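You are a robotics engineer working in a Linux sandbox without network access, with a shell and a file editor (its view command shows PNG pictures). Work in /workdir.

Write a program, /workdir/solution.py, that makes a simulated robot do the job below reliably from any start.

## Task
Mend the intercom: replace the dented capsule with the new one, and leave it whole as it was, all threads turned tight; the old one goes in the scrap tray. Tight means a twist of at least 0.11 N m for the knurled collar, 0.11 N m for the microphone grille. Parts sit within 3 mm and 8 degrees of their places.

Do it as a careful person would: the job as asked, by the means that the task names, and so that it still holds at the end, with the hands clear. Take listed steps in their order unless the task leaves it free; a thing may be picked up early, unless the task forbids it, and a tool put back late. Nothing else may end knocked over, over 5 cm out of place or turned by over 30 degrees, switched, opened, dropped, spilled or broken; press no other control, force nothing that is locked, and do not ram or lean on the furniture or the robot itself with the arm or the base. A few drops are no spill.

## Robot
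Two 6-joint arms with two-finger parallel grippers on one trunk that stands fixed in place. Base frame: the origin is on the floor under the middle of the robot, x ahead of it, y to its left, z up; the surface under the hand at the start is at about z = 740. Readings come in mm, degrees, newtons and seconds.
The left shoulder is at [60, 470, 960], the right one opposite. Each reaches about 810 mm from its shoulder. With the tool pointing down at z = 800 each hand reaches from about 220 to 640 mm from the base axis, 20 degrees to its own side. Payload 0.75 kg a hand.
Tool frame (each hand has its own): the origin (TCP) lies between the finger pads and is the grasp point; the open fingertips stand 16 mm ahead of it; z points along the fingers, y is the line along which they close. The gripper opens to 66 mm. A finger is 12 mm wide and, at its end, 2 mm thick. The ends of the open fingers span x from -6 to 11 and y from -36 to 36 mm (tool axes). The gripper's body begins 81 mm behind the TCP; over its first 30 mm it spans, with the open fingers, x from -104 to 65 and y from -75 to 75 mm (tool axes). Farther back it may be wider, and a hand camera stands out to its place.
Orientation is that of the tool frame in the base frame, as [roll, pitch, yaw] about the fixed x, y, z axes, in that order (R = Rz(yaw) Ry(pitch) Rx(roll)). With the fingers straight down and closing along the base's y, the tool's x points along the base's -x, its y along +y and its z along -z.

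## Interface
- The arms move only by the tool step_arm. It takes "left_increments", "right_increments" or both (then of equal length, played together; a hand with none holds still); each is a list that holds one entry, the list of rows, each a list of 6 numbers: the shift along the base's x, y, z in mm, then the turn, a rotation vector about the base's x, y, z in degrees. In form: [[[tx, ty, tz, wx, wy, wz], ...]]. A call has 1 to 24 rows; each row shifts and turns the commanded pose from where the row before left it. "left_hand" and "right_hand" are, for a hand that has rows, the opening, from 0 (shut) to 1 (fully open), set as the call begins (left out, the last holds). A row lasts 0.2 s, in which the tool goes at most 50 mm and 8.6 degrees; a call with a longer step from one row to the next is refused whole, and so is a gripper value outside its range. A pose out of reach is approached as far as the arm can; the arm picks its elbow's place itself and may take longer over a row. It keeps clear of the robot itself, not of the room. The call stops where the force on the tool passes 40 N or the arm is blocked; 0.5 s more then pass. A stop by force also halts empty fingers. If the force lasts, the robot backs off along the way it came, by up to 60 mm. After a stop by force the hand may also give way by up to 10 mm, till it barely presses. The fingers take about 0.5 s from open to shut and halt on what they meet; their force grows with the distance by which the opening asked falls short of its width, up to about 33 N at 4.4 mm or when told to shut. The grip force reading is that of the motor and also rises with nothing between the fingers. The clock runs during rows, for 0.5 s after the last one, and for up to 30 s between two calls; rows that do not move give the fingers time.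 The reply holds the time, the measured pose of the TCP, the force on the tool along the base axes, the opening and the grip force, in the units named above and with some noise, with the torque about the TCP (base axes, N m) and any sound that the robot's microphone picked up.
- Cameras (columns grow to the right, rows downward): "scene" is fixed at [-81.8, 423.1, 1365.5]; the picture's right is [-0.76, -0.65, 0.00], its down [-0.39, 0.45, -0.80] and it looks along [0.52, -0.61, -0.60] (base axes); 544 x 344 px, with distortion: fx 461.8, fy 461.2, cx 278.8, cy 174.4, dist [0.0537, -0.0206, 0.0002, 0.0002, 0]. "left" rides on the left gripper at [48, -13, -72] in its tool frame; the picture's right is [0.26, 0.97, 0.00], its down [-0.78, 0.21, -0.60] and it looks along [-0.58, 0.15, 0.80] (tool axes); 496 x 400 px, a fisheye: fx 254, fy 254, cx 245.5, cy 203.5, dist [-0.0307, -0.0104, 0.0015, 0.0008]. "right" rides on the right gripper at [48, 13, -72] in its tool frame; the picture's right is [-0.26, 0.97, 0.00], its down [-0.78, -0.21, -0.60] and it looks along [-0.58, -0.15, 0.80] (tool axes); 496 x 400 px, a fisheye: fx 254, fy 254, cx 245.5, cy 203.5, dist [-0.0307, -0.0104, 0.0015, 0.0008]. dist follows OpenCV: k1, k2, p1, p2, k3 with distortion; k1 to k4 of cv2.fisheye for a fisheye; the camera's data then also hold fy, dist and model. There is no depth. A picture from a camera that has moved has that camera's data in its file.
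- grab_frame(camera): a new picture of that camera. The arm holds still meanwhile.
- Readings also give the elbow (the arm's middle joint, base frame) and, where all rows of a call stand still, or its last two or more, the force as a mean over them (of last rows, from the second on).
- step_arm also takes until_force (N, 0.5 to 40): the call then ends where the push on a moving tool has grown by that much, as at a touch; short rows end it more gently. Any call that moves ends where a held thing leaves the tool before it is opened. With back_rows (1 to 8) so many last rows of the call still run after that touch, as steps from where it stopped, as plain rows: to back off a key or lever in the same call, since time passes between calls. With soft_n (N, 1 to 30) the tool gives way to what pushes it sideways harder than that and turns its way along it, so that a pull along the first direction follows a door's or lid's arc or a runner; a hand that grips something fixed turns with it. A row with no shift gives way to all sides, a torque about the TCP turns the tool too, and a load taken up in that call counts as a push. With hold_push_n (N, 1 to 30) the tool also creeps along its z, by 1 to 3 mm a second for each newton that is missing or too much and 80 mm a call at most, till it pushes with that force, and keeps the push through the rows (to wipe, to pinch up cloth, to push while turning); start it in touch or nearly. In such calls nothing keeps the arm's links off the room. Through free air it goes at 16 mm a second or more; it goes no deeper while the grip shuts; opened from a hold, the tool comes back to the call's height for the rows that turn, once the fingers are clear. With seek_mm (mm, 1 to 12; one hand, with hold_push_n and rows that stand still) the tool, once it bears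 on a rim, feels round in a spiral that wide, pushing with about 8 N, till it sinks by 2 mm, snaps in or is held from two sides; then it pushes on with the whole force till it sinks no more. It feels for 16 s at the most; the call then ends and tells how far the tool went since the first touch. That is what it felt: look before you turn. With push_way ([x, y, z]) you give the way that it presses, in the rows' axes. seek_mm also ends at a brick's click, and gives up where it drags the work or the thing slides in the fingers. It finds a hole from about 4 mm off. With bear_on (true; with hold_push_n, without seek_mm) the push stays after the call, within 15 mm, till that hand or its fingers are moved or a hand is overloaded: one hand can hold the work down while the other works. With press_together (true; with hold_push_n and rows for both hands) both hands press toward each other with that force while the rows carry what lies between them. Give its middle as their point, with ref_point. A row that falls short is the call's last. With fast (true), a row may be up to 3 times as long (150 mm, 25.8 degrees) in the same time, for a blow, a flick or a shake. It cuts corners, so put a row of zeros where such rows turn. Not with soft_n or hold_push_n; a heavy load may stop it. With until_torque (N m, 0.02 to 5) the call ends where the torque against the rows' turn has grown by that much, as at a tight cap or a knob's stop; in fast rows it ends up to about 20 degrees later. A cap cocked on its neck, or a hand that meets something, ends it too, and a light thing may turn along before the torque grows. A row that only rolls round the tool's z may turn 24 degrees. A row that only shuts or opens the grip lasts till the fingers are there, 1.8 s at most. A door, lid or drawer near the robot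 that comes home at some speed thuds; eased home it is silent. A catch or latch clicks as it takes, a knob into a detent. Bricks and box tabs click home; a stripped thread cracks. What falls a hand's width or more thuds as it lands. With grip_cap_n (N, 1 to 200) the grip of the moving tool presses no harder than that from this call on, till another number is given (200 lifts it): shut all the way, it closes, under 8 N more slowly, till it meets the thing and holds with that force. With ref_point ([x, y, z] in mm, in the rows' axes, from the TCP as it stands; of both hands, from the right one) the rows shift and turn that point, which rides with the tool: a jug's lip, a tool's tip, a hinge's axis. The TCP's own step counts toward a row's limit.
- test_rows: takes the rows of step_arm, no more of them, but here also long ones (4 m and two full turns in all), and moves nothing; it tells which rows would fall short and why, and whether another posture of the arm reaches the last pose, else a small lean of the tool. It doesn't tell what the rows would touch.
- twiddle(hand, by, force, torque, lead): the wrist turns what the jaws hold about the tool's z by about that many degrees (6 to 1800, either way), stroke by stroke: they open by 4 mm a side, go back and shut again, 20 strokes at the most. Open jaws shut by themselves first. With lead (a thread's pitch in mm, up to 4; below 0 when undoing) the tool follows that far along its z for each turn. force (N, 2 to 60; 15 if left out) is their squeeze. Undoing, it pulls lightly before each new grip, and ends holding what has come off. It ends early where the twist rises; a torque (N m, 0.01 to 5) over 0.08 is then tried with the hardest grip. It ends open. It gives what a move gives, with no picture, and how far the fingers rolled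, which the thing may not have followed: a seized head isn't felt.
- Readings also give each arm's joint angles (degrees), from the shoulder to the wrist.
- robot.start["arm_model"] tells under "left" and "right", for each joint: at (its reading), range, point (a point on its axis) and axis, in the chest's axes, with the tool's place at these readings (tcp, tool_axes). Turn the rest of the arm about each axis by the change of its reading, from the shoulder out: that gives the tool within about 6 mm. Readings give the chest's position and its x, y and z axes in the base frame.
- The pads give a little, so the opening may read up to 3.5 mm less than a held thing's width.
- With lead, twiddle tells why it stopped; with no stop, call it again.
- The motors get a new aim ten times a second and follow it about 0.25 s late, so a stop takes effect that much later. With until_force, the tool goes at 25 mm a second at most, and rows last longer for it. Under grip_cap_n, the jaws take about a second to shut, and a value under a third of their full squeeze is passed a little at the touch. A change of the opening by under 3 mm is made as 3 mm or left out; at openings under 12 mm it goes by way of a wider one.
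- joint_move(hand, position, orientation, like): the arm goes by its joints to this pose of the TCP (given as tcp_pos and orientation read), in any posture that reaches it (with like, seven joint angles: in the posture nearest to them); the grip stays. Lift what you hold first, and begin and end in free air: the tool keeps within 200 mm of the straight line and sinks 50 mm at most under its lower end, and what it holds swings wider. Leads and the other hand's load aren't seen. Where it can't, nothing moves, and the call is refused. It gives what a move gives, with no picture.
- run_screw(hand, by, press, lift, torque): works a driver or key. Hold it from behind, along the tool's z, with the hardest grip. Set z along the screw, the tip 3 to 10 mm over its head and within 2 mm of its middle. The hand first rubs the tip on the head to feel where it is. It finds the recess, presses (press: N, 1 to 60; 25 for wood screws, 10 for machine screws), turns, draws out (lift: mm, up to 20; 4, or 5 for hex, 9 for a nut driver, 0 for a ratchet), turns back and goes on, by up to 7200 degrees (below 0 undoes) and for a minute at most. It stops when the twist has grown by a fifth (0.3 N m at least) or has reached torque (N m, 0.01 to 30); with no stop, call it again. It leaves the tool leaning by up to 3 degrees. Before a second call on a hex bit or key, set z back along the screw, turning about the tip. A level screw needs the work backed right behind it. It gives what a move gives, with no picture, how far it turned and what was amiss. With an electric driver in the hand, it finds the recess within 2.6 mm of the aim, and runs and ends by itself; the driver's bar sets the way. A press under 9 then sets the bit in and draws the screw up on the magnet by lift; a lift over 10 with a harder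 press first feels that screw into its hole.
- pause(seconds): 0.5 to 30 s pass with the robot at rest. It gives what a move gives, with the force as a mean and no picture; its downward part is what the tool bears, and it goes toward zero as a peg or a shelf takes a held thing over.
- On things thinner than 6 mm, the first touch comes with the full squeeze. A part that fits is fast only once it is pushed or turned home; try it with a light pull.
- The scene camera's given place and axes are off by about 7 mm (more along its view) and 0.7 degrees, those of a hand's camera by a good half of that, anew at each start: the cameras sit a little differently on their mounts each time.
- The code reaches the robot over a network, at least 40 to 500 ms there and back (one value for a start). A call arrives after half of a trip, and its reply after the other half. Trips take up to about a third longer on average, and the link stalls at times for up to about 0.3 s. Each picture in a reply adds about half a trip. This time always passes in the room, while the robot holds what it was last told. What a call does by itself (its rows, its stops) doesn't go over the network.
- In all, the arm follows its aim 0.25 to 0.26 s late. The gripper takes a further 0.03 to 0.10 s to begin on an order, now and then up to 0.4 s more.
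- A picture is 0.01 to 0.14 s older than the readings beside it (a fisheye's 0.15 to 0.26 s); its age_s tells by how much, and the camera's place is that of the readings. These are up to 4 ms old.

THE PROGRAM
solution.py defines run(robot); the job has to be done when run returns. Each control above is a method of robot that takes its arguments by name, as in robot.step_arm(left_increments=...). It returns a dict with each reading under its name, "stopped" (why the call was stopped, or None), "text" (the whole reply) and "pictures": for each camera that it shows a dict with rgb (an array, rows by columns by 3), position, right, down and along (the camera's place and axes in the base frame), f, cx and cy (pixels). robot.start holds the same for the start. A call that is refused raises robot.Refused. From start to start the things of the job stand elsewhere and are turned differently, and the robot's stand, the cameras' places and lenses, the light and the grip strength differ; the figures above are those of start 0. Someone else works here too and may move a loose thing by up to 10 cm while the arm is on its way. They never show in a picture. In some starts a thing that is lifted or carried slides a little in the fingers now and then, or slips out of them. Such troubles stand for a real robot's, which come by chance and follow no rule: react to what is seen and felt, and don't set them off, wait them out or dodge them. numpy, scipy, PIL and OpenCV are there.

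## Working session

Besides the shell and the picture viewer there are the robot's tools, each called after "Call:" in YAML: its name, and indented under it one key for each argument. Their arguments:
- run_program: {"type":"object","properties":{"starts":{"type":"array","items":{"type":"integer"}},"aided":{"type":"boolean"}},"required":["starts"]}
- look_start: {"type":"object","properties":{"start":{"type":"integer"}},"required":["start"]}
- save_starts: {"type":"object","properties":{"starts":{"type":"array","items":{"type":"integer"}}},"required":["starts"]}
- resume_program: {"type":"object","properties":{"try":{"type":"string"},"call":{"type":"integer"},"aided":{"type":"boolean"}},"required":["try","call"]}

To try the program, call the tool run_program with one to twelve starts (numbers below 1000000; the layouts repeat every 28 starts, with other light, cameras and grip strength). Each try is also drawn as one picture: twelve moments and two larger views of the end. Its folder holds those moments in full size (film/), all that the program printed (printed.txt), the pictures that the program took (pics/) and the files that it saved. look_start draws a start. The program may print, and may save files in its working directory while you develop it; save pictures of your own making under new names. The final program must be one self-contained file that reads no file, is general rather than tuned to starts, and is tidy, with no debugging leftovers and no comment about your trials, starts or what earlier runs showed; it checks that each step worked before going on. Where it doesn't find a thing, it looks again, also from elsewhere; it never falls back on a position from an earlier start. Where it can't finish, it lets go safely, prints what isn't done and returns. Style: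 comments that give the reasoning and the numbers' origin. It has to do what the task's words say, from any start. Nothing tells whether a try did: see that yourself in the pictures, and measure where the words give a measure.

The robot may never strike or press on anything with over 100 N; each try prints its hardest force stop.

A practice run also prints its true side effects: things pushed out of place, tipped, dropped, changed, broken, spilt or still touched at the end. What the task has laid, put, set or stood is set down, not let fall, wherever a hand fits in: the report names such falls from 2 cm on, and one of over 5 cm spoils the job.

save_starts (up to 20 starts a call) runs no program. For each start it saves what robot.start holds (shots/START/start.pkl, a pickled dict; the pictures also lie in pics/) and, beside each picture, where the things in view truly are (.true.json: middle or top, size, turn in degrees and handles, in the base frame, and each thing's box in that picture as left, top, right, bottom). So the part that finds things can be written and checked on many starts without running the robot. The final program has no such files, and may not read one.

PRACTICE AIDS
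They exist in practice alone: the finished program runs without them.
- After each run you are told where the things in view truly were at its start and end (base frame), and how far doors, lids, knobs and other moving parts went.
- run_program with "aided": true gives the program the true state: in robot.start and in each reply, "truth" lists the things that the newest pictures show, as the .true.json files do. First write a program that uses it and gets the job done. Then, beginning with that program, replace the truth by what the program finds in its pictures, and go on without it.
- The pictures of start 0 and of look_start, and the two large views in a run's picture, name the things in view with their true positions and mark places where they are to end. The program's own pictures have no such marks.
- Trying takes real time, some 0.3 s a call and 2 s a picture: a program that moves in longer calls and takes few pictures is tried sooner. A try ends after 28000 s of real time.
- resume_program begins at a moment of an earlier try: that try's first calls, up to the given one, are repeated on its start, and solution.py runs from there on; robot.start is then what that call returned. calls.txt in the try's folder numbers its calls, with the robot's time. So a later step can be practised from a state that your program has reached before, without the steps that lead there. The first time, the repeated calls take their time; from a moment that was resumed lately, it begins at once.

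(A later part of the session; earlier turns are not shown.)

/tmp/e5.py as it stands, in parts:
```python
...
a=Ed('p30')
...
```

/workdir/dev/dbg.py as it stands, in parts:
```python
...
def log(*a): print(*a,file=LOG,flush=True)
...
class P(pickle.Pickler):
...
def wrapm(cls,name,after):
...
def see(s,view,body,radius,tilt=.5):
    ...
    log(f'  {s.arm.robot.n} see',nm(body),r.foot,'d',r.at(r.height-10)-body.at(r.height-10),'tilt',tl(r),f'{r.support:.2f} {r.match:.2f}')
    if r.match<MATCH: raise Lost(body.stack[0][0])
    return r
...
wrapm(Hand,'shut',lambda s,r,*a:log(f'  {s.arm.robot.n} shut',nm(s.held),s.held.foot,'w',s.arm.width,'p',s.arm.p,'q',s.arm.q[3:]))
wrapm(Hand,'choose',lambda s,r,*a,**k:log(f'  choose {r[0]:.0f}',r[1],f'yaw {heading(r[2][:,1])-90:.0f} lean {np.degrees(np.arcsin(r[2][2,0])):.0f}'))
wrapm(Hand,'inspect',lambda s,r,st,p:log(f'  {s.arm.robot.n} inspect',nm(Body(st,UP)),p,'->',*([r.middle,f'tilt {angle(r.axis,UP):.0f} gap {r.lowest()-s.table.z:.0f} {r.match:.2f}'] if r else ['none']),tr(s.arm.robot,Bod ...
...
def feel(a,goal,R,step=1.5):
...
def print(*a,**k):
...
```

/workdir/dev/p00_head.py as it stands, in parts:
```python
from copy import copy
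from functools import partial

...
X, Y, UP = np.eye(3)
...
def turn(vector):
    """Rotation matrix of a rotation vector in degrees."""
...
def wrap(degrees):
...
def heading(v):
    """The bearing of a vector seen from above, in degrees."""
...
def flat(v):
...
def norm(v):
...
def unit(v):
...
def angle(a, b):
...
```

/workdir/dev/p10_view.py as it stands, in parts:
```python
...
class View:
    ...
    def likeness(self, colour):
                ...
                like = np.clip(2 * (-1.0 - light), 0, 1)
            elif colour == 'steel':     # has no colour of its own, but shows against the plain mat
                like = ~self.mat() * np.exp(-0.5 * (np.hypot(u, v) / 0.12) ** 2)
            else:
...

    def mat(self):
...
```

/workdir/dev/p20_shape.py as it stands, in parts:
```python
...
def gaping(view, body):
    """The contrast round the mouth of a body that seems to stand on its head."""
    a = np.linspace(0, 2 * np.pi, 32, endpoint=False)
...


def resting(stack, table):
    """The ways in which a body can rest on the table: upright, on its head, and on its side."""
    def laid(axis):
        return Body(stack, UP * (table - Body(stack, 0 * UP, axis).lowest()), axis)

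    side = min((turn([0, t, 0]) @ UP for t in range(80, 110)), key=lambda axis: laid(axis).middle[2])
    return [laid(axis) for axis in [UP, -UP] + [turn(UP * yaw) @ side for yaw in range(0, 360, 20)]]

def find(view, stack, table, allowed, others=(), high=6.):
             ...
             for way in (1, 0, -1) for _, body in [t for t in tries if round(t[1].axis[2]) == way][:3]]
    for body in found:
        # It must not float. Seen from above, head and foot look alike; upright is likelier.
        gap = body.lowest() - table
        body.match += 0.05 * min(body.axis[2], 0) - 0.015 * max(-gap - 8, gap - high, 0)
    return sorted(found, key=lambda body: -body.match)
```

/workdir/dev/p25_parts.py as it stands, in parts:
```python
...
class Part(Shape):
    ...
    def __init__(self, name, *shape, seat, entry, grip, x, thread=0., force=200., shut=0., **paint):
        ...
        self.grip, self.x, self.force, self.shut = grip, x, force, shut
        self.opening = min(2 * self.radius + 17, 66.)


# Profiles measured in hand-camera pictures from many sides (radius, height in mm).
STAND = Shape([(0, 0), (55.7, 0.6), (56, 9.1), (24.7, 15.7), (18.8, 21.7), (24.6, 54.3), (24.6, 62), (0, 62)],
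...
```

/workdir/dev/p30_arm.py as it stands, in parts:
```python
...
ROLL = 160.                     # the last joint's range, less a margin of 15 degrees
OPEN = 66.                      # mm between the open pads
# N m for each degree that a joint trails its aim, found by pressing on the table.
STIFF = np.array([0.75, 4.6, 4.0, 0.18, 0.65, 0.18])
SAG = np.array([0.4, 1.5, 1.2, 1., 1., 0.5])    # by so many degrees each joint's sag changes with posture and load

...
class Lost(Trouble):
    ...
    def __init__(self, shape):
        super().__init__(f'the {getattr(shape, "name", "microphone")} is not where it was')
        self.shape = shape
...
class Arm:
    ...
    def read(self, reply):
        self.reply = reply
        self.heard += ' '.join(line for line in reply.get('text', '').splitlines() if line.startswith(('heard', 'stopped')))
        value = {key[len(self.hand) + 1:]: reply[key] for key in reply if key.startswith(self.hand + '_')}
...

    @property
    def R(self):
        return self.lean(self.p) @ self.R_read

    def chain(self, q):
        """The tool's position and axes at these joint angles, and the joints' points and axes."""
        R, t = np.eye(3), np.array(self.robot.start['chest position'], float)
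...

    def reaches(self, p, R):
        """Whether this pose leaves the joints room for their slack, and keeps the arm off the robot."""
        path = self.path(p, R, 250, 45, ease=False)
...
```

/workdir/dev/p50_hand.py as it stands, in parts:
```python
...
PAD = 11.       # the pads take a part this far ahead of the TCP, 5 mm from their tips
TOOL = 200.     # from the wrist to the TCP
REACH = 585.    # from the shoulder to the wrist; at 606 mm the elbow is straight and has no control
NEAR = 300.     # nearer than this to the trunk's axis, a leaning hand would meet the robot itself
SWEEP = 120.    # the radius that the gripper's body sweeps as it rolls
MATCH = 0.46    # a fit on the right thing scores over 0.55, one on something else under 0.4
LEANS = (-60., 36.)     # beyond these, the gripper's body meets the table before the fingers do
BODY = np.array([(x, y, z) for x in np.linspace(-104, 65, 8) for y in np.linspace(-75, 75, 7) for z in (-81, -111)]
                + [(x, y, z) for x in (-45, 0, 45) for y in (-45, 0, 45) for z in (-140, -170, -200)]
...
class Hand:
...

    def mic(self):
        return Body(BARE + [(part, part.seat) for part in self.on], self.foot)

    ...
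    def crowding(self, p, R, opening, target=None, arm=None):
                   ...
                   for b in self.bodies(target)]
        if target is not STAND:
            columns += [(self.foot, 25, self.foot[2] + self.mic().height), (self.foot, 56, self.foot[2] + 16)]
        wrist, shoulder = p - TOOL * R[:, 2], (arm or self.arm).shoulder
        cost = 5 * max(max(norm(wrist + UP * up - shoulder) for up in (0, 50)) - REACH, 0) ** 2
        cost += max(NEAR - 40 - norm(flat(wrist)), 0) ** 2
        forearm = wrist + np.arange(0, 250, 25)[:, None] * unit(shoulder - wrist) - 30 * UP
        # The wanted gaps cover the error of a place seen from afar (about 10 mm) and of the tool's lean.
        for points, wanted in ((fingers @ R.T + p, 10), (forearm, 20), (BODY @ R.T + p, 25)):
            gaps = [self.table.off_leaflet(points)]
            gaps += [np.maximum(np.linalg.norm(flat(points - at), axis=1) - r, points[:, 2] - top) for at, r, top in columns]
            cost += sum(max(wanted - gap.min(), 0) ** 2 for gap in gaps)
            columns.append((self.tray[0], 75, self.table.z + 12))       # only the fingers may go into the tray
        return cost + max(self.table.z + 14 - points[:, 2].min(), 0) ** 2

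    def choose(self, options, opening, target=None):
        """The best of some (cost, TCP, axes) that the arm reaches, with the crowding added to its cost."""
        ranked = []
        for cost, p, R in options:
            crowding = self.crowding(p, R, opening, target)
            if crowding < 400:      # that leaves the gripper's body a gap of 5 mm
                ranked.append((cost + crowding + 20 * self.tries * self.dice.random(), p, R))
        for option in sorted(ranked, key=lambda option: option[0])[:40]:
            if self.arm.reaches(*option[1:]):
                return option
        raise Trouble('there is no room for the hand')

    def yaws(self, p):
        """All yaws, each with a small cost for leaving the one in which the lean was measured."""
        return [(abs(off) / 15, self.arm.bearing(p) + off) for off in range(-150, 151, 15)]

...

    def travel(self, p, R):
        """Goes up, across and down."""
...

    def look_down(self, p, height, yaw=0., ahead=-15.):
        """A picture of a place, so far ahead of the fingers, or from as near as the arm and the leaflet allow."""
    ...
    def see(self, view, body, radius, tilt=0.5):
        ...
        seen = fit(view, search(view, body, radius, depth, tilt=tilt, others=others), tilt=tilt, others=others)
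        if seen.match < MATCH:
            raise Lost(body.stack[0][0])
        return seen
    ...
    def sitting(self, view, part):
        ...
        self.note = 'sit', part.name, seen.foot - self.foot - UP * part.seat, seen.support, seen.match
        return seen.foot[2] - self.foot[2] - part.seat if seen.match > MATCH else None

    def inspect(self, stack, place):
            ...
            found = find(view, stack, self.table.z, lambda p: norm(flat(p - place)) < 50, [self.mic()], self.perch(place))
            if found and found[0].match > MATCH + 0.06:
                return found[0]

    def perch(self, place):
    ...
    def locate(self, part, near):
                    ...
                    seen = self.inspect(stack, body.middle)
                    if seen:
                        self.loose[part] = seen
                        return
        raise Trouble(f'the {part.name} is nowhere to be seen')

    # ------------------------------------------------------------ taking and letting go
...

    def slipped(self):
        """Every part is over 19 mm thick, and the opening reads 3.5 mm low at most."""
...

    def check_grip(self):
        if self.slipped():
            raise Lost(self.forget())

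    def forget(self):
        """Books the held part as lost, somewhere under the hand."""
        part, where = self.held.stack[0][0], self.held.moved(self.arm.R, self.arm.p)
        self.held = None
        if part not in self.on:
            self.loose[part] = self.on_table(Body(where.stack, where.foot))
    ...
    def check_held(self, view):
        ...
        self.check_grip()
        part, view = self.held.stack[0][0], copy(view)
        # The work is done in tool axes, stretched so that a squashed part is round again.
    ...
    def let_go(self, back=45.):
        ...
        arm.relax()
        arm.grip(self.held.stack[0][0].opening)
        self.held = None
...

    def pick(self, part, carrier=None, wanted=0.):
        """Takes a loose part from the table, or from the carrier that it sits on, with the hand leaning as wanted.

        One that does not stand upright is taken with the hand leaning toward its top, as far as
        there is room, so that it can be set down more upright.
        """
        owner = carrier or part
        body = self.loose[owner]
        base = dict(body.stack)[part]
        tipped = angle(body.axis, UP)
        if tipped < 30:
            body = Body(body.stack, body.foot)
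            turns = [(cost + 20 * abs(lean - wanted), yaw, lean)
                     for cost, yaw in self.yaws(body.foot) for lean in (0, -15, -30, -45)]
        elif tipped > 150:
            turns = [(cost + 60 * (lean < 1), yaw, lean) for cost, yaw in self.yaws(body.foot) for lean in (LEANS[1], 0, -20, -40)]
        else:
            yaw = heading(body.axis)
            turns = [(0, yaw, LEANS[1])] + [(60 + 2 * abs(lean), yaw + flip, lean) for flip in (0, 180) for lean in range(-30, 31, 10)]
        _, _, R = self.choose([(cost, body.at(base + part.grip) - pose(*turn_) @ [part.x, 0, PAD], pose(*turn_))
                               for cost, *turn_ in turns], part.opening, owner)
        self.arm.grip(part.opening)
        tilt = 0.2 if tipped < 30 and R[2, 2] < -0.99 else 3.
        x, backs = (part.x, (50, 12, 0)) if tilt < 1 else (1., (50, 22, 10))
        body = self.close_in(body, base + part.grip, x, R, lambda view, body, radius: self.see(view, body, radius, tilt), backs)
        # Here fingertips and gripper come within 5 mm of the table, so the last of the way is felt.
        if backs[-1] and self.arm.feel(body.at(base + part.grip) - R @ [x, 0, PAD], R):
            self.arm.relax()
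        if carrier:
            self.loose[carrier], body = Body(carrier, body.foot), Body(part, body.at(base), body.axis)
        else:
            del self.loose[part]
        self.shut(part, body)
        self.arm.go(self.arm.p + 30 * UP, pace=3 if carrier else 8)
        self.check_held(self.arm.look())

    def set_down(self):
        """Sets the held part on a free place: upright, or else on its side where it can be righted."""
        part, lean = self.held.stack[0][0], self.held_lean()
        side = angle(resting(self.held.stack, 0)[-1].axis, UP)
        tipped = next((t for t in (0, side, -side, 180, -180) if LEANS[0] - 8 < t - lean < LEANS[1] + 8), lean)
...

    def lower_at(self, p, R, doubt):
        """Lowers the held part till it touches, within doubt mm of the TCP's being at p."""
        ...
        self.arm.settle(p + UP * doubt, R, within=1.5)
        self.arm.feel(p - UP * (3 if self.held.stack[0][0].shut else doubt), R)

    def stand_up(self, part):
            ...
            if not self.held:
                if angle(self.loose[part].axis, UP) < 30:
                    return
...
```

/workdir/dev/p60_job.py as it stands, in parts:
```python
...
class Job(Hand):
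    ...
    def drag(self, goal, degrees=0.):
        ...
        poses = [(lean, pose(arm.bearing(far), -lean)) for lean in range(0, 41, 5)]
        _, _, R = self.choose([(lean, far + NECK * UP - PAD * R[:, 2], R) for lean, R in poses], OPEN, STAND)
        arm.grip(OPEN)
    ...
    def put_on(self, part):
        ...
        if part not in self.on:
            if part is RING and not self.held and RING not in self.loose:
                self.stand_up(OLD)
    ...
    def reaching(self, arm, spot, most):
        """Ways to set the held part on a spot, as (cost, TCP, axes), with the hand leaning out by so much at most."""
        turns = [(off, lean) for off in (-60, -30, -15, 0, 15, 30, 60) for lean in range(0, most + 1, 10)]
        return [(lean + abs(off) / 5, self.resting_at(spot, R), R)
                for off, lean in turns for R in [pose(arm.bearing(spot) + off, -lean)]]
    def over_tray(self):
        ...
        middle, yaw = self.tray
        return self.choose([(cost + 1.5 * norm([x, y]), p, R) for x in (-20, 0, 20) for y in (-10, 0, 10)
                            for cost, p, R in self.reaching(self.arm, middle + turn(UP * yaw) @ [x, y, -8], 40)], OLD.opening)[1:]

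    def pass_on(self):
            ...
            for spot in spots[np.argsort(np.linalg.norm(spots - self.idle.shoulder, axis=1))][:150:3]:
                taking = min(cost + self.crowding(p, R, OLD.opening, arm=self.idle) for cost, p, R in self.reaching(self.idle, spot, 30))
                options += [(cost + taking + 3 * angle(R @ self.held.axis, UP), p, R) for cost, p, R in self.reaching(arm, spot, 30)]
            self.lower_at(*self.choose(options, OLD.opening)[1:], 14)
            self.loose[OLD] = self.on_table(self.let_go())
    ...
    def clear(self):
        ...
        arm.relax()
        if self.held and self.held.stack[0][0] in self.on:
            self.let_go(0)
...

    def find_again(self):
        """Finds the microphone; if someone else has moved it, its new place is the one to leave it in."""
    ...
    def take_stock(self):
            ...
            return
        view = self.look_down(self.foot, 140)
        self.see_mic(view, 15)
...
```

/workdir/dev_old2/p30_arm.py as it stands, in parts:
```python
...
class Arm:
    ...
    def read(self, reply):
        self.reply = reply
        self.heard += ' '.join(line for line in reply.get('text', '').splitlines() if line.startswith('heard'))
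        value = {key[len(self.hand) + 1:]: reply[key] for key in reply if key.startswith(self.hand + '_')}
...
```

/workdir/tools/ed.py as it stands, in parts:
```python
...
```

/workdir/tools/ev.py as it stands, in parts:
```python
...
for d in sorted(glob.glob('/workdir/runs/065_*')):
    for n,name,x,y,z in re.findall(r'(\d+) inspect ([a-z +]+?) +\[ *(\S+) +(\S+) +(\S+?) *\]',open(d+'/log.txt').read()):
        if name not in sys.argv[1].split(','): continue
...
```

View /workdir/pics/m1.png

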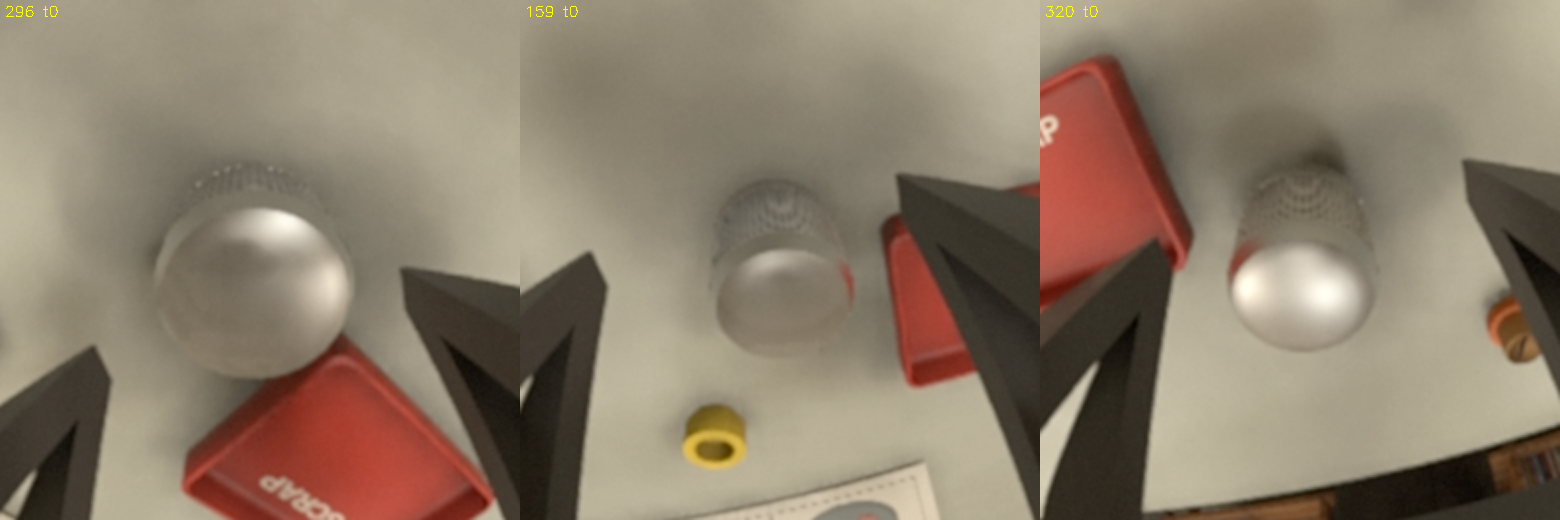

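```bash
cd /workdir/tools && cat > sit.py <<'EOF'
from lib import *
import re
from multiprocessing import Pool
P_={p.name:p for p in (OLD,NEW,RING,COLLAR,FILTER,GRILLE)}
cases=[]
for d in sorted(glob.glob('/workdir/runs/06[0-9]_*')+glob.glob('/workdir/runs/05[5-9]_*')):
    if not os.path.exists(d+'/log.txt'): continue
    last=None; cnt={}
    for l in open(d+'/log.txt'):
        m=re.match(r' *(\d+) see mic \[ *(\S+) +(\S+) +(\S+?) *\]',l)
        if m: last=m.groups()
        m=re.match(r' *(\d+) sit ([a-z ]+) \[',l)
        if m and last and os.path.exists(f'{d}/{last[0]}.view'):
            cnt[m[2]]=cnt.get(m[2],0)+1
            if cnt[m[2]]<=3: cases.append((d,last[0],m[2],np.array(last[1:],float)))
def one(c):
    d,n,name,foot=c; v=lv(f'{d}/{n}'); part=P_[name]
    T=[t for t in v.truth or [] if name[-6:] in t['name'] and name[:3] in t['name'].replace('microphone ','') and 'centre' in t]
    there=bool(T) and np.hypot(*(np.array(T[0]['centre'])-foot)[:2])<12 and T[0]['centre'][2]>790
    k=[i for i,l in enumerate(STACKING) if part in l][0]
    rest=[Body(BARE+[(l[-1],l[-1].seat) for l in STACKING[:k]],foot)]
    s=max((fit(v,Body(part,foot+UP*h),(.3,.3,3),.5,rest,(3,2,1.5)) for h in range(part.seat,part.entry+4,2)),key=lambda b:b.match)
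    return name,there,s.support,s.match,float(painted(v,s.coat(v,rest)[:1])),v.truth is not None
with Pool(2) as P: R=P.map(one,cases)
for name in P_:
    for there in (True,False):
        r=np.array([x[2:5] for x in R if x[0]==name and x[1]==there and x[5]])
        if len(r): print(name,there,len(r),'support',np.percentile(r[:,0],[0,10,50,100]),'match',np.percentile(r[:,1],[0,10,50,100]),'first',np.percentile(r[:,2],[0,10,50,100]))
EOF
timeout 560 python3 sit.py
```

```text
dented capsule False 10 support [0.35 0.36 0.39 0.41] match [0.28 0.29 0.31 0.32] first [0.23 0.23 0.24 0.26]
new capsule True 21 support [0.64 0.65 0.69 0.79] match [0.62 0.64 0.67 0.72] first [0.83 0.87 0.93 0.99]
new capsule False 10 support [0.29 0.3  0.32 0.38] match [0.36 0.37 0.39 0.45] first [0.39 0.41 0.51 0.64]
shock ring True 25 support [0.5  0.53 0.58 0.7 ] match [0.62 0.63 0.67 0.76] first [0.64 0.71 0.76 0.87]
shock ring False 3 support [0.53 0.53 0.54 0.56] match [0.12 0.13 0.15 0.15] first [0.03 0.03 0.04 0.04]
knurled collar True 28 support [0.66 0.7  0.81 0.88] match [0.65 0.69 0.71 0.79] first [0.6  0.62 0.66 0.74]
knurled collar False 13 support [0.25 0.26 0.3  0.4 ] match [0.05 0.05 0.09 0.12] first [0.01 0.01 0.03 0.04]
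pop filter True 19 support [0.3  0.69 0.79 0.92] match [0.43 0.81 0.87 0.95] first [0.62 0.92 0.97 0.99]
pop filter False 11 support [0.31 0.31 0.34 0.44] match [0.22 0.23 0.25 0.35] first [0.14 0.15 0.19 0.32]
grille True 30 support [0.76 0.82 0.87 0.91] match [0.8  0.83 0.86 0.88] first [0.8  0.81 0.85 0.87]
grille False 5 support [0.14 0.15 0.2  0.24] match [0.17 0.18 0.2  0.22] first [0.18 0.19 0.21 0.24]
```

```bash
cd /workdir/tools && python3 cr2.py 130 2 3 065:18:filter:121,123,135; cd ..; python3 - <<'EOF'
import pickle
for n in (121,123,135):
    d=pickle.load(open(f'runs/065_start18/{n}.view','rb')); print(n,d['width'],d['tool'][1],[ (t['centre'],t['tilt']) for t in d['truth'] if 'filter' in t['name']])
EOF
grep -h -B3 -A3 "left the tool" runs/064_start12/log.txt runs/064_start23/log.txt | cut -c1-170
```

```text
121 33.3 [ 355.84328641 -199.66223125  860.77686485] [([351.0, -200.0, 849.0], 0)]
123 33.3 [ 355.55008394 -198.86526171  871.94400024] [([351.0, -200.0, 860.0], 1)]
135 30.9 [ 364.99438073 -192.59782029  881.27094191] [([361.0, -193.0, 870.0], 1)]
  641 see pop fi [ 275.2 -187.8  740.6] d [-0.1 -0.6 -1.6] tilt [-0.  0.] 0.92 0.91
  644 see pop fi [ 274.8 -187.7  741.9] d [-0.4  0.1  1.3] tilt [-0. -0.] 0.92 0.93
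  651 see pop fi [ 275.  -187.6  741.9] d [ 0.1  0.1 -0. ] tilt [-0. -0.] 0.97 0.95
   >> 652 step_arm stopped in row 1 (right hand): the held thing left the tool; the commanded pose is now the measured one
   >> 653 joint_move stopped (right hand): the held thing left the tool; the commanded pose is now the measured one
  656 shut pop fi [ 2.6 -0.  22.4] w 31.2 p [ 278.2 -186.7  764.6] q [ 1.  38.3 60.5]
  658 held pop fi [ 2.8 -0.  23. ] 0.2 w 31.2 <[ 0.2 -0.3  0.5] 0 0.98 0.96> <[ 0.1 -0.3  0.3] -1 0.99 0.97> [pop fil 275 -177 783 y-122 t1]
  662 held pop fi [ 2.8 -0.  22.9] 0.2 w 31.2 <[ 0.  -0.3 -0. ] 0 0.96 0.95> <[-0.  -0.3  0. ] -0 0.97 0.96> [pop fil 338 -57 879 y-60 t0]
--
  139 see mic [434.8 -65.3 742.6] d [ 3.8 -1.1  0.3] tilt [-0.   0.6] 0.87 0.78
  141 see mic [435.1 -64.7 742.2] d [ 0.6  0.6 -0.4] tilt [-0.1  0.7] 0.87 0.79
  146 see mic [434.9 -64.7 742.3] d [-0.2 -0.   0.1] tilt [-0.1  0.7] 0.84 0.79
   >> 147 step_arm stopped in row 1 (right hand): the held thing left the tool; the commanded pose is now the measured one
  150 shut pop fi [ 3.4  0.  21.7] w 31.0 p [437.4 -61.8 852.4] q [ 1.3 75.1  0.2]
  154 lift [12.4 -0.2] 0.91
  156 held pop fi [ 2.5 -0.  22.5] 0.1 w 31.0 <[-0.9 -0.2  0.8] 0 1.00 0.98> <[-1.  -0.2  0.7] -1 1.00 0.98> [pop fil 436 -68 861 y-105 t1]
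--
  301 see new ca [ 435.8 -233.2  746.5] d [-0.1 -0.2  2. ] tilt [-0.  0.] 0.89 0.79
  306 see new ca [ 436.4 -232.8  747.1] d [0.6 0.5 0.6] tilt [-0.  0.] 0.77 0.78
  312 see new ca [ 436.2 -232.9  747.7] d [-0.2 -0.2  0.6] tilt [-0.   0.1] 0.69 0.74
   >> 313 step_arm stopped in row 1 (right hand): the held thing left the tool; the commanded pose is now the measured one
  315 shut new ca [ 3.6  0.  25.9] w 18.3 p [ 438.6 -231.7  774.2] q [ 1.5 46.6 -0.1]
  317 held new ca [ 3. -0. 25.] 0.3 w 18.3 <[-0.6 -0.3 -0.9] 0 0.67 0.79> <[-0.8 -0.3  0.5] 2 0.79 0.86> [new cap 436 -236 793 y-42 t0]
  321 held new ca [ 2.1 -0.  26.4] 0.3 w 18.3 <[-0.9 -0.3  1.5] 0 0.67 0.80> <[ 0.5 -0.4  1.4] 3 0.73 0.82> [new cap 436 -69 856 y-27 t0]
--
  580 see pop fi [306.8  -4.3 742.8] d [-0.1 -1.2  0.3] tilt [-0. -0.] 1.00 0.96
  582 see pop fi [306.6  -4.2 743.1] d [-0.2  0.2  0.3] tilt [ 0. -0.] 0.95 0.94
  584 see pop fi [306.8  -3.8 743.2] d [0.2 0.4 0.1] tilt [ 0. -0.] 0.95 0.94
   >> 586 step_arm stopped in row 1 (right hand): the held thing left the tool; the commanded pose is now the measured one
  589 shut pop fi [ 2.2  0.  22.3] w 30.1 p [308.3  -0.8 766.1] q [ 1.4 58.7  0.1]
  591 held pop fi [ 3.2 -0.  22.3] -0.3 w 30.1 <[ 1.  -0.1 -0. ] -0 1.00 0.98> <[ 1.  -0.1 -0.1] -1 1.00 0.98> [pop fil 309 -9 783 y-90 t0]
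  595 held pop fi [ 3.4 -0.  22.2] -0.3 w 30.1 <[ 0.1 -0.1 -0.1] -0 0.90 0.92> <[ 0.1 -0.1 -0.1] -1 0.91 0.93> [pop fil 434 -69 873 y-105 t1]
```

View /workdir/pics/m1.png

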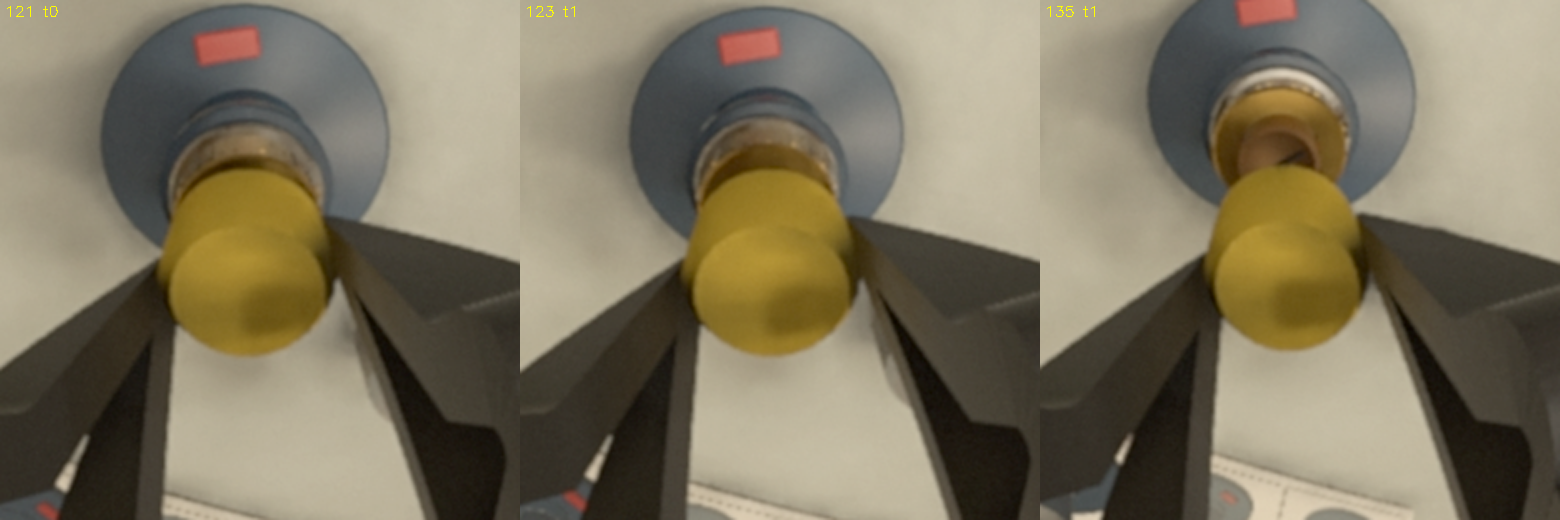

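```bash
cd /workdir && cp -r dev dev_old5 && cat > /tmp/e1.py <<'EOF'
import sys; sys.path.insert(0,'/workdir/tools')
from ed import Ed
Ed('p00').sub("from copy import copy\n","from contextlib import suppress\nfrom copy import copy\n")
Ed('p10').sub("""            elif colour == 'steel':     # has no colour of its own, but shows against the plain mat
                like = ~self.mat() * np.exp(""","""            elif colour == 'steel':     # has no colour of its own; it shows against the plain mat, but may mirror it
                like = (1 - 0.7 * self.mat()) * np.exp(""")
e=Ed('p20')
e.sub('''    """The ways in which a body can rest on the table: upright, on its head, and on its side."""
    def laid(axis):
        return Body(stack, UP * (table - Body(stack, 0 * UP, axis).lowest()), axis)

''','''    """The ways in which a body can rest on the table: upright, on its head, and on its side. A ring only lies flat."""
    def laid(axis):
        return Body(stack, UP * (table - Body(stack, 0 * UP, axis).lowest()), axis)

    if laid(UP).height < laid(UP).radius / 2:
        return [laid(UP)]
''')
e.sub('''        # It must not float. Seen from above, head and foot look alike; upright is likelier.
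        gap = body.lowest() - table
        body.match += 0.05 * min(body.axis[2], 0) - 0.015 * max(-gap - 8, gap - high, 0)
''','''        gap = body.lowest() - table
        body.match -= 0.015 * max(-gap - 8, gap - high, 0)      # it must not float
        # Head and foot have much the same outline. A mouth tells them apart; else upright is likelier.
        if body.axis[2] < -0.5:
            body.match += -0.05 if not body.stack[0][0].mouth else 0.2 if gaping(view, body) > 0.05 else -0.2
''')
e.sub('''    """The contrast round the mouth of a body that seems to stand on its head."""''','''    """The contrast round the mouth of a body that seems to stand on its head: over 0.1 if it does, else 0."""''')
e=Ed('p30')
e.sub("""        self.heard += ' '.join(line for line in reply.get('text', '').splitlines() if line.startswith(('heard', 'stopped')))""",
      """        self.heard += ' '.join(line for line in reply.get('text', '').splitlines() if line.startswith('heard'))""")
e.sub('''OPEN = 66.                      # mm between the open pads
''','''OPEN = 66.                      # mm between the open pads
TOOL = 200.                     # from the wrist to the TCP
REACH = 585.                    # from the shoulder to the wrist; at 606 mm the elbow is straight and has no control
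''')
e.sub('''    def reaches(self, p, R):
''','''    def drawn_in(self, p, R):
        """The place nearest to p, and at its height, at which the elbow stays bent."""
        out = p - TOOL * R[:, 2] - self.shoulder
        return p - unit(flat(out)) * max(norm(flat(out)) - np.sqrt((REACH + 10) ** 2 - out[2] ** 2), 0)

    def reaches(self, p, R):
''')
e=Ed('p50')
e.sub('''TOOL = 200.     # from the wrist to the TCP
REACH = 585.    # from the shoulder to the wrist; at 606 mm the elbow is straight and has no control
''','')
e.sub('''MATCH = 0.46    # a fit on the right thing scores over 0.55, one on something else under 0.4
LEANS = (-60., 36.)     # beyond these, the gripper's body meets the table before the fingers do
''','''MATCH = 0.46    # a fit on the right thing scores over 0.55, one on something else under 0.45
SURE = 0.53     # so much is asked where the thing may well not be there
LEANS = (-60, 36)       # beyond these, the gripper's body meets the table before the fingers do
''')
e.sub('''    def mic(self):
''','''    @property
    def holding(self):
        return self.held.stack[0][0] if self.held else None

    def mic(self):
''')
e.between('''        if target is not STAND:
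            columns +=''','''    def yaws(self''','''        if target is not STAND:
            columns += [(self.foot, 25, self.foot[2] + self.mic().height), (self.foot, 56, self.foot[2] + 11)]
        wrist, shoulder = p - TOOL * R[:, 2], (arm or self.arm).shoulder
        # The hand comes and goes over 50 mm, upward or back along the tool.
        cost = 5 * max(max(norm(wrist + way - shoulder) for way in (0 * UP, 50 * UP, -50 * R[:, 2])) - REACH, 0) ** 2
        cost += max(NEAR - 40 - norm(flat(wrist)), 0) ** 2
        forearm = wrist + np.arange(0, 250, 25)[:, None] * unit(shoulder - wrist) - 30 * UP
        # The wanted gaps cover the error of a place seen from afar (about 10 mm) and of the tool's lean.
        for points, wanted in ((fingers @ R.T + p, 10), (forearm, 20), (BODY @ R.T + p, 25)):
            gaps = [self.table.off_leaflet(points)]
            gaps += [np.maximum(np.linalg.norm(flat(points - at), axis=1) - r, points[:, 2] - top) for at, r, top in columns]
            cost += sum(max(wanted - gap.min(), 0) ** 2 for gap in gaps)
            columns.append((self.tray[0], 75, self.table.z + 12))       # only the fingers may go into the tray
        floor = self.table.z + 8 * ~self.table.at(self.table.free, points)      # the board is 8 mm thick
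        return cost + max((floor + 14 - points[:, 2]).max(), 0) ** 2

    def choose(self, options, opening, target=None):
        """Takes options as (cost, pose, poses that are to follow); gives the pose of the best that has room and is in reach."""
        ranked = []
        for cost, *poses in options:
            crowding = [self.crowding(p, R, opening, target) for p, R in poses]
            if max(crowding) < 400:     # that leaves the gripper's body a gap of 5 mm
                ranked.append((cost + sum(crowding) + 20 * self.tries * self.dice.random(), poses))
        for _, poses in sorted(ranked, key=lambda option: option[0])[:300]:
            if all(self.arm.reaches(p, R) for p, R in poses):
                return poses[0]
        raise Trouble('there is no room for the hand')

''')
e.between('''    def travel(self''','''    def look_down(''','''    def rise(self, pace=35., **options):
        if self.arm.p[2] < self.safe_height() - 3:
            self.arm.go(self.arm.drawn_in(flat(self.arm.p) + UP * self.safe_height(), self.arm.R), pace=pace, **options)

    def travel(self, p, R):
        """Goes up, across and down."""
        arm = self.arm
        if norm(flat(p - arm.p)) > 25 or angle(R[:, 2], arm.R[:, 2]) > 10:
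            self.rise()
            over = arm.drawn_in(flat(p) + UP * max(self.safe_height(), p[2]), R)
            for via in self.detour(arm.p, over) if self.table else []:
                arm.go(via, pose(arm.bearing(via) - arm.q[5]))
            arm.go(over, R)
        elif angle(R[:, 0], arm.R[:, 0]) > 10:
            arm.go(flat(arm.p) + UP * max(arm.p[2], p[2]), R)
        arm.go(p, R, pace=20)

''')
e.sub('''        if seen.match < MATCH:
            raise Lost(body''','''        if seen.match < MATCH and seen.support < 0.9:       # from close by, none of its paint may be in sight
            raise Lost(body''')
e.sub("if seen.match > MATCH else None","if seen.match > SURE else None")
e.sub('''            if found and found[0].match > MATCH + 0.06:
                return found[0]
''','''            for body in found:
                if body.match > SURE and self.table.off_leaflet(body.middle) > body.radius - 15:
                    return body
''')
e.between('''    def slipped(self)''','''    def forget(''','''    def check_grip(self):
        """Every part is over 19 mm thick, and the opening reads 3.5 mm low at most.

        The robot's word that a thing has left the tool is not relied on: it says so too when foam yields.
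        """
        if self.arm.width < 14:
            raise Lost(self.forget())

''')
e.sub("part, where = self.held.stack[0][0], self.held.moved(self.arm.R, self.arm.p)","part, where = self.holding, self.held.moved(self.arm.R, self.arm.p)")
e.sub("part, view = self.held.stack[0][0], copy(view)","part, view = self.holding, copy(view)")
e.sub("arm.grip(self.held.stack[0][0].opening)","arm.grip(self.holding.opening)")
e.between('''    def pick(self''','''    def lower_at(''','''    def pick(self, part, carrier=None, wanted=0.):
        """Takes a loose part from the table, or from the carrier that it sits on, with the hand leaning as wanted.

        One that does not stand upright is taken with the hand leaning toward its top, as far as
        there is room, so that it can be set down more upright.
        """
        owner = carrier or part
        body = self.loose[owner]
        grip = dict(body.stack)[part] + part.grip
        tipped = angle(body.axis, UP)
        if tipped < 30:
            body = Body(body.stack, body.foot)
            ways = [(cost + 20 * abs(lean - wanted), pose(yaw, lean))
                    for cost, yaw in self.yaws(body.foot) for lean in (0, -15, -30, -45)]
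        elif tipped > 150:
            ways = [(cost + 100 * (lean < 1), pose(yaw, lean))
                    for cost, yaw in self.yaws(body.foot) for lean in (LEANS[1], 0, -20, -40)]
        else:
            # To reach farther, the hand may also lean round the part's axis, till the lower finger nears the table.
            most = np.degrees(np.arcsin(max(body.radius - 9, 0) / (part.opening / 2 + 3)))
            ways = [(100 * (flip or tipped - lean + LEANS[0] > part.slant - 4) + abs(lean - LEANS[1] * (not flip)) + 5 * abs(side),
                     turn(side * unit(flat(body.axis))) @ pose(heading(body.axis) + 180 * flip, lean))
                    for flip in (False, True) for lean in range(LEANS[1], -45, -9) for side in (0, most, -most)]
        _, R = self.choose([(cost, (body.at(grip) - R @ [part.x, 0, PAD], R)) for cost, R in ways], part.opening, owner)
        self.arm.grip(part.opening)
        tilt = 0.2 if tipped < 30 and R[2, 2] < -0.99 else 3.
        # Where fingertips or gripper come within 5 mm of the table, the last of the way is felt.
        felt, x = tilt > 1 or grip < 8, part.x if tilt < 1 else 1.
        body = self.close_in(body, grip, x, R, partial(self.see, tilt=tilt), (50, 22, 10) if felt else (50, 12, 0))
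        if felt and self.arm.feel(body.at(grip) - R @ [x, 0, PAD], R):
            self.arm.relax()
        if carrier:
            self.loose[carrier], body = Body(carrier, body.foot), Body(part, body.at(grip - part.grip), body.axis)
        else:
            del self.loose[part]
        self.shut(part, body)
        self.arm.go(self.arm.p + 30 * UP, pace=3 if carrier else 8)
        self.check_held(self.arm.look())

    def settings(self, tipped, slant):
        """Options to let the held part go within slant degrees of being so far tipped; lying, it must be fit to be righted."""
        part, wanted, options = self.holding, wrap(tipped - self.held_lean()), []
        easy = abs(wanted) < 20 and not tipped
        leans = [wanted] if LEANS[0] + 10 < wanted < LEANS[1] - 5 else range(LEANS[0], LEANS[1] + 1, 3)
        leans = [lean for lean in leans if abs(lean - wanted) < slant and (lean < LEANS[0] + 16 or lean > LEANS[1] - 10 or lean == wanted)]
        for rank, spot in enumerate(self.spots(40)[:120:4] if easy else self.spots(40, 560)[::8]):
            for cost, yaw in self.yaws(spot)[::2]:
                for lean in leans:
                    R = pose(yaw, lean)
                    poses = [(self.resting_at(spot, R), R)]
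                    if tipped:
                        laid = self.held.moved(R, poses[0][0])
                        R = pose(heading(laid.axis) if abs(tipped) < 180 else yaw, LEANS[1])
                        poses.append((laid.at(part.grip) - R @ [part.x, 0, PAD], R))
                    # A lying part may roll a little, so it is best where it has room.
                    cost_of_spot = 2 * rank if easy else max(80 - self.table.at(self.table.room, spot), 0)
                    options.append((cost + cost_of_spot + 100 * ((lean - wanted) / slant) ** 2, *poses))
        return options

    def set_down(self):
        """Sets the held part on a free place: upright, or else on its side, or else on its head."""
        part = self.holding
        side = angle(resting(self.held.stack, 0)[-1].axis, UP)
        for tipped, slant in ((0, part.slant), (side, 20), (-side, 20), (180, part.slant)):
            with suppress(Trouble):
                p, R = self.choose(self.settings(tipped, slant), part.opening)
                break
        else:
            raise Trouble(f'there is no room to set the {part.name} down')
        self.lower_at(p, R, 8 if R[2, 2] < -0.94 and not tipped else 16)
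        self.loose[part] = self.on_table(self.let_go())

''')
e.sub("(3 if self.held.stack[0][0].shut else doubt)","(3 if self.holding.shut else doubt)")
e.sub('''                if angle(self.loose[part].axis, UP) < 30:''','''                if angle(self.loose[part].axis, UP) < 30:''')
e.sub('''        if seen:
            self.loose[part] = seen
        else:
            self.locate(part, body.middle)
''','''        if not seen:
            self.locate(part, body.middle)
        elif abs(body.axis[2]) < 0.5 and seen.axis @ body.axis < -0.7:
            # Lying, its two ends may look alike; it has not turned over since it was laid.
            self.loose[part] = Body(seen.stack, seen.at(seen.height), -seen.axis)
        else:
            self.loose[part] = seen
''')
Ed('p25').sub('''        self.opening = min(2 * self.radius + 17, 66.)
''','''        self.opening = min(2 * self.radius + 17, 66.)
        # Let go at a little over half the lean that would topple it, it rocks back onto its foot.
        self.slant = min(0.55 * heading([self.height / 2, self.profile[1, 0]]), 25)
''')
e=Ed('p60')
e.sub("_, _, R = self.choose([(lean, far + NECK * UP - PAD * R[:, 2], R) for lean, R in poses], OPEN, STAND)","_, R = self.choose([(lean, (far + NECK * UP - PAD * R[:, 2], R)) for lean, R in poses], OPEN, STAND)")
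e.sub("if part is RING and not self.held and RING not in self.loose:","if part is RING and self.holding is not RING and RING not in self.loose:")
e.sub('''as (cost, TCP, axes), with''','''as (cost, pose), with''')
e.sub("return [(lean + abs(off) / 5, self.resting_at(spot, R), R)","return [(lean + abs(off) / 5, (self.resting_at(spot, R), R))")
e.sub('''        return self.choose([(cost + 1.5 * norm([x, y]), p, R) for x in (-20, 0, 20) for y in (-10, 0, 10)
                            for cost, p, R in self.reaching(self.arm, middle + turn(UP * yaw) @ [x, y, -8], 40)], OLD.opening)[1:]''',
'''        return self.choose([(cost + 1.5 * norm([x, y]), way) for x in (-20, 0, 20) for y in (-10, 0, 10)
                            for cost, way in self.reaching(self.arm, middle + turn(UP * yaw) @ [x, y, -8], 40)], OLD.opening)''')
e.sub('''                taking = min(cost + self.crowding(p, R, OLD.opening, arm=self.idle) for cost, p, R in self.reaching(self.idle, spot, 30))
                options += [(cost + taking + 3 * angle(R @ self.held.axis, UP), p, R) for cost, p, R in self.reaching(arm, spot, 30)]
            self.lower_at(*self.choose(options, OLD.opening)[1:], 14)''','''                taking = min(cost + self.crowding(*way, OLD.opening, arm=self.idle) for cost, way in self.reaching(self.idle, spot, 30))
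                options += [(cost + taking + 3 * angle(way[1] @ self.held.axis, UP), way) for cost, way in self.reaching(arm, spot, 30)]
            self.lower_at(*self.choose(options, OLD.opening), 14)''')
e.between('''        if self.held and self.held.stack[0][0] in self.on:''','''    def find_again(''','''        if self.holding in self.on:
            self.let_go(0)
        elif self.held:
            with suppress(Lost):
                self.check_held(arm.look())
        if not self.held and arm.width < 35:
            arm.grip(45)
        self.rise(6, learn=0.)

''')
e.sub("view = self.look_down(self.foot, 140)","view = self.look_down(self.foot, 140, 60 * (self.tries % 3 - 1))")
EOF
python3 /tmp/e1.py && python3 - <<'EOF'
import re
s=open('/workdir/dev/dbg.py').read()
s=s.replace("""wrapm(Hand,'choose',lambda s,r,*a,**k:log(f'  choose {r[0]:.0f}',r[1],f'yaw {heading(r[2][:,1])-90:.0f} lean {np.degrees(np.arcsin(r[2][2,0])):.0f}'))""",
"""wrapm(Hand,'choose',lambda s,r,o,*a,**k:log(f'  choose of {len(o)} cost {[x[0] for x in o if x[1][0] is r[0]][0]:.0f}+{s.crowding(*r,*a):.0f}',r[0],f'yaw {heading(r[1][:,1])-90:.0f} lean {np.degrees(np.arcsin(r[1][2,0])):.0f} side {np.degrees(np.arcsin(r[1][2,1])):.0f}'))
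_settle=Arm.settle
def settle(a,p,R,*x,**k):
    f=a.force
    try: _settle(a,p,R,*x,**k)
    except Trouble: log(f'  {a.robot.n} settle failed',p,a.p,'F',f,a.force,'q',a.q); raise
Arm.settle=settle""")
s=s.replace("if r.match<MATCH: raise Lost","if r.match<MATCH and r.support<0.9: raise Lost")
open('/workdir/dev/dbg.py','w').write(s)
EOF
grep -n "slipped\|stack\[0\]\[0\]" dev/p*.py; cd tools; timeout 500 python3 ev.py 'grille,pop fi'
```

```text
dev/p20_shape.py:194:    circle = np.c_[np.cos(a), np.sin(a)] @ body.axes()[:2] * body.stack[0][0].mouth
dev/p20_shape.py:215:    for colour in list(poses[0].stack[0][0].paint)[:2]:
dev/p20_shape.py:235:            body.match += -0.05 if not body.stack[0][0].mouth else 0.2 if gaping(view, body) > 0.05 else -0.2
dev/p50_hand.py:33:        return self.held.stack[0][0] if self.held else None
dev/p50_hand.py:156:            raise Lost(body.stack[0][0])
15 385 gril t0 y-1: U 0.80 g-1 H 0.48 g-9 m0.00 S 0.68 h79 S 0.57 h-101
15 391 pop  t0 y-64: U 0.95 g-0 H 0.54 g-6 m0.00 S 0.67 h-136 S 0.63 h-163
15 639 gril t90 y-29: U 0.57 g-7 H 0.35 g-4 m0.00 S 0.89 h-120 S 0.64 h60
15 899 pop  t0 y-97: U 0.93 g-0 H 0.50 g-6 m0.00 S 0.70 h162 S 0.68 h179
18 159 gril t0 y71: U 0.62 g-1 H 0.38 g-8 m0.00 S 0.47 h-140 S 0.45 h-180
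18 178 pop  t180 y-137: U 0.88 g4 H 1.13 g-2 m0.41 S 0.62 h-25 S 0.60 h-72
18 409 gril t180 y-57: U 0.76 g-3 H 1.04 g-0 m0.20 S 0.62 h160 S 0.57 h-2
18 725 pop  t180 y-106: U 0.83 g3 H 1.12 g-2 m0.33 S 0.70 h137 S 0.68 h121
18 777 pop  t180 y-62: U 0.86 g3 H 1.13 g-1 m0.31 S 0.63 h157 S 0.60 h-164
18 830 pop  t90 y174: U 0.50 g-11 H 0.11 g-14 m0.00 S 0.58 h-96 S 0.58 h-178
18 880 pop  t90 y-3: U 0.54 g-5 H 0.20 g-10 m0.00 S 0.61 h90 S 0.60 h89
18 929 pop  t90 y-4: U 0.48 g-14 H 0.10 g-15 m0.00 S 0.63 h90 S 0.62 h90
18 2050 pop  t90 y-3: U 0.52 g-13 H 0.12 g-17 m0.00 S 0.76 h88 S 0.61 h-180
18 2286 pop  t90 y176: U 0.48 g-11 H 0.12 g-13 m0.00 S 0.59 h177 S 0.52 h-170
18 2582 pop  t90 y-3: U 0.51 g-15 H 0.10 g-19 m0.00 S 0.78 h88 S 0.61 h177
18 2967 pop  t90 y-4: U 0.50 g-13 H 0.23 g-10 m0.00 S 0.64 h88 S 0.63 h88
18 3131 pop  t180 y-134: U 0.88 g3 H 1.13 g-1 m0.34 S 0.62 h82 S 0.61 h65
18 3463 gril t90 y-39: U 0.58 g-5 H 0.39 g-8 m0.00 S 0.83 h52 S 0.75 h-127
18 3514 gril t180 y-116: U 0.71 g-2 H 0.98 g-0 m0.19 S 0.56 h-1 S 0.53 h-178
21 271 pop  t0 y-49: U 0.96 g-1 H 0.58 g-7 m0.00 S 0.64 h-57 S 0.63 h-81
21 300 gril t180 y110: U 0.78 g-5 H 1.06 g-2 m0.11 S 0.61 h-22 S 0.58 h163
21 845 pop  t0 y-39: U 0.90 g-5 H 0.48 g-11 m0.00 S 0.61 h139 S 0.56 h97
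21 1456 pop  t0 y79: U 0.96 g-1 H 0.58 g-6 m0.00 S 0.66 h-78 S 0.61 h-57
```

```bash
cd /workdir/tools && cat > t13.py <<'EOF'
from lib import *
ims=[];labs=[]
for n in (830,880,2286,2050):
    v=lv(f'/workdir/runs/065_start18/{n}'); T=[t for t in v.truth if 'filter' in t['name']][0]; p=np.array(T['centre'],float)
    F=find(v,FILTER,740.,lambda q:norm(flat(q-p))<50)
    for b in F[:2]:
        ims.append(overlay(v,b,4,45)); labs.append(f'{n} h{heading(b.axis):.0f} z{b.axis[2]:.1f} {b.support:.2f} {b.match:.2f}')
mont(ims,'/workdir/pics/m1.png',4,labels=labs)
EOF
python3 t13.py
```

```text
(no output)
```

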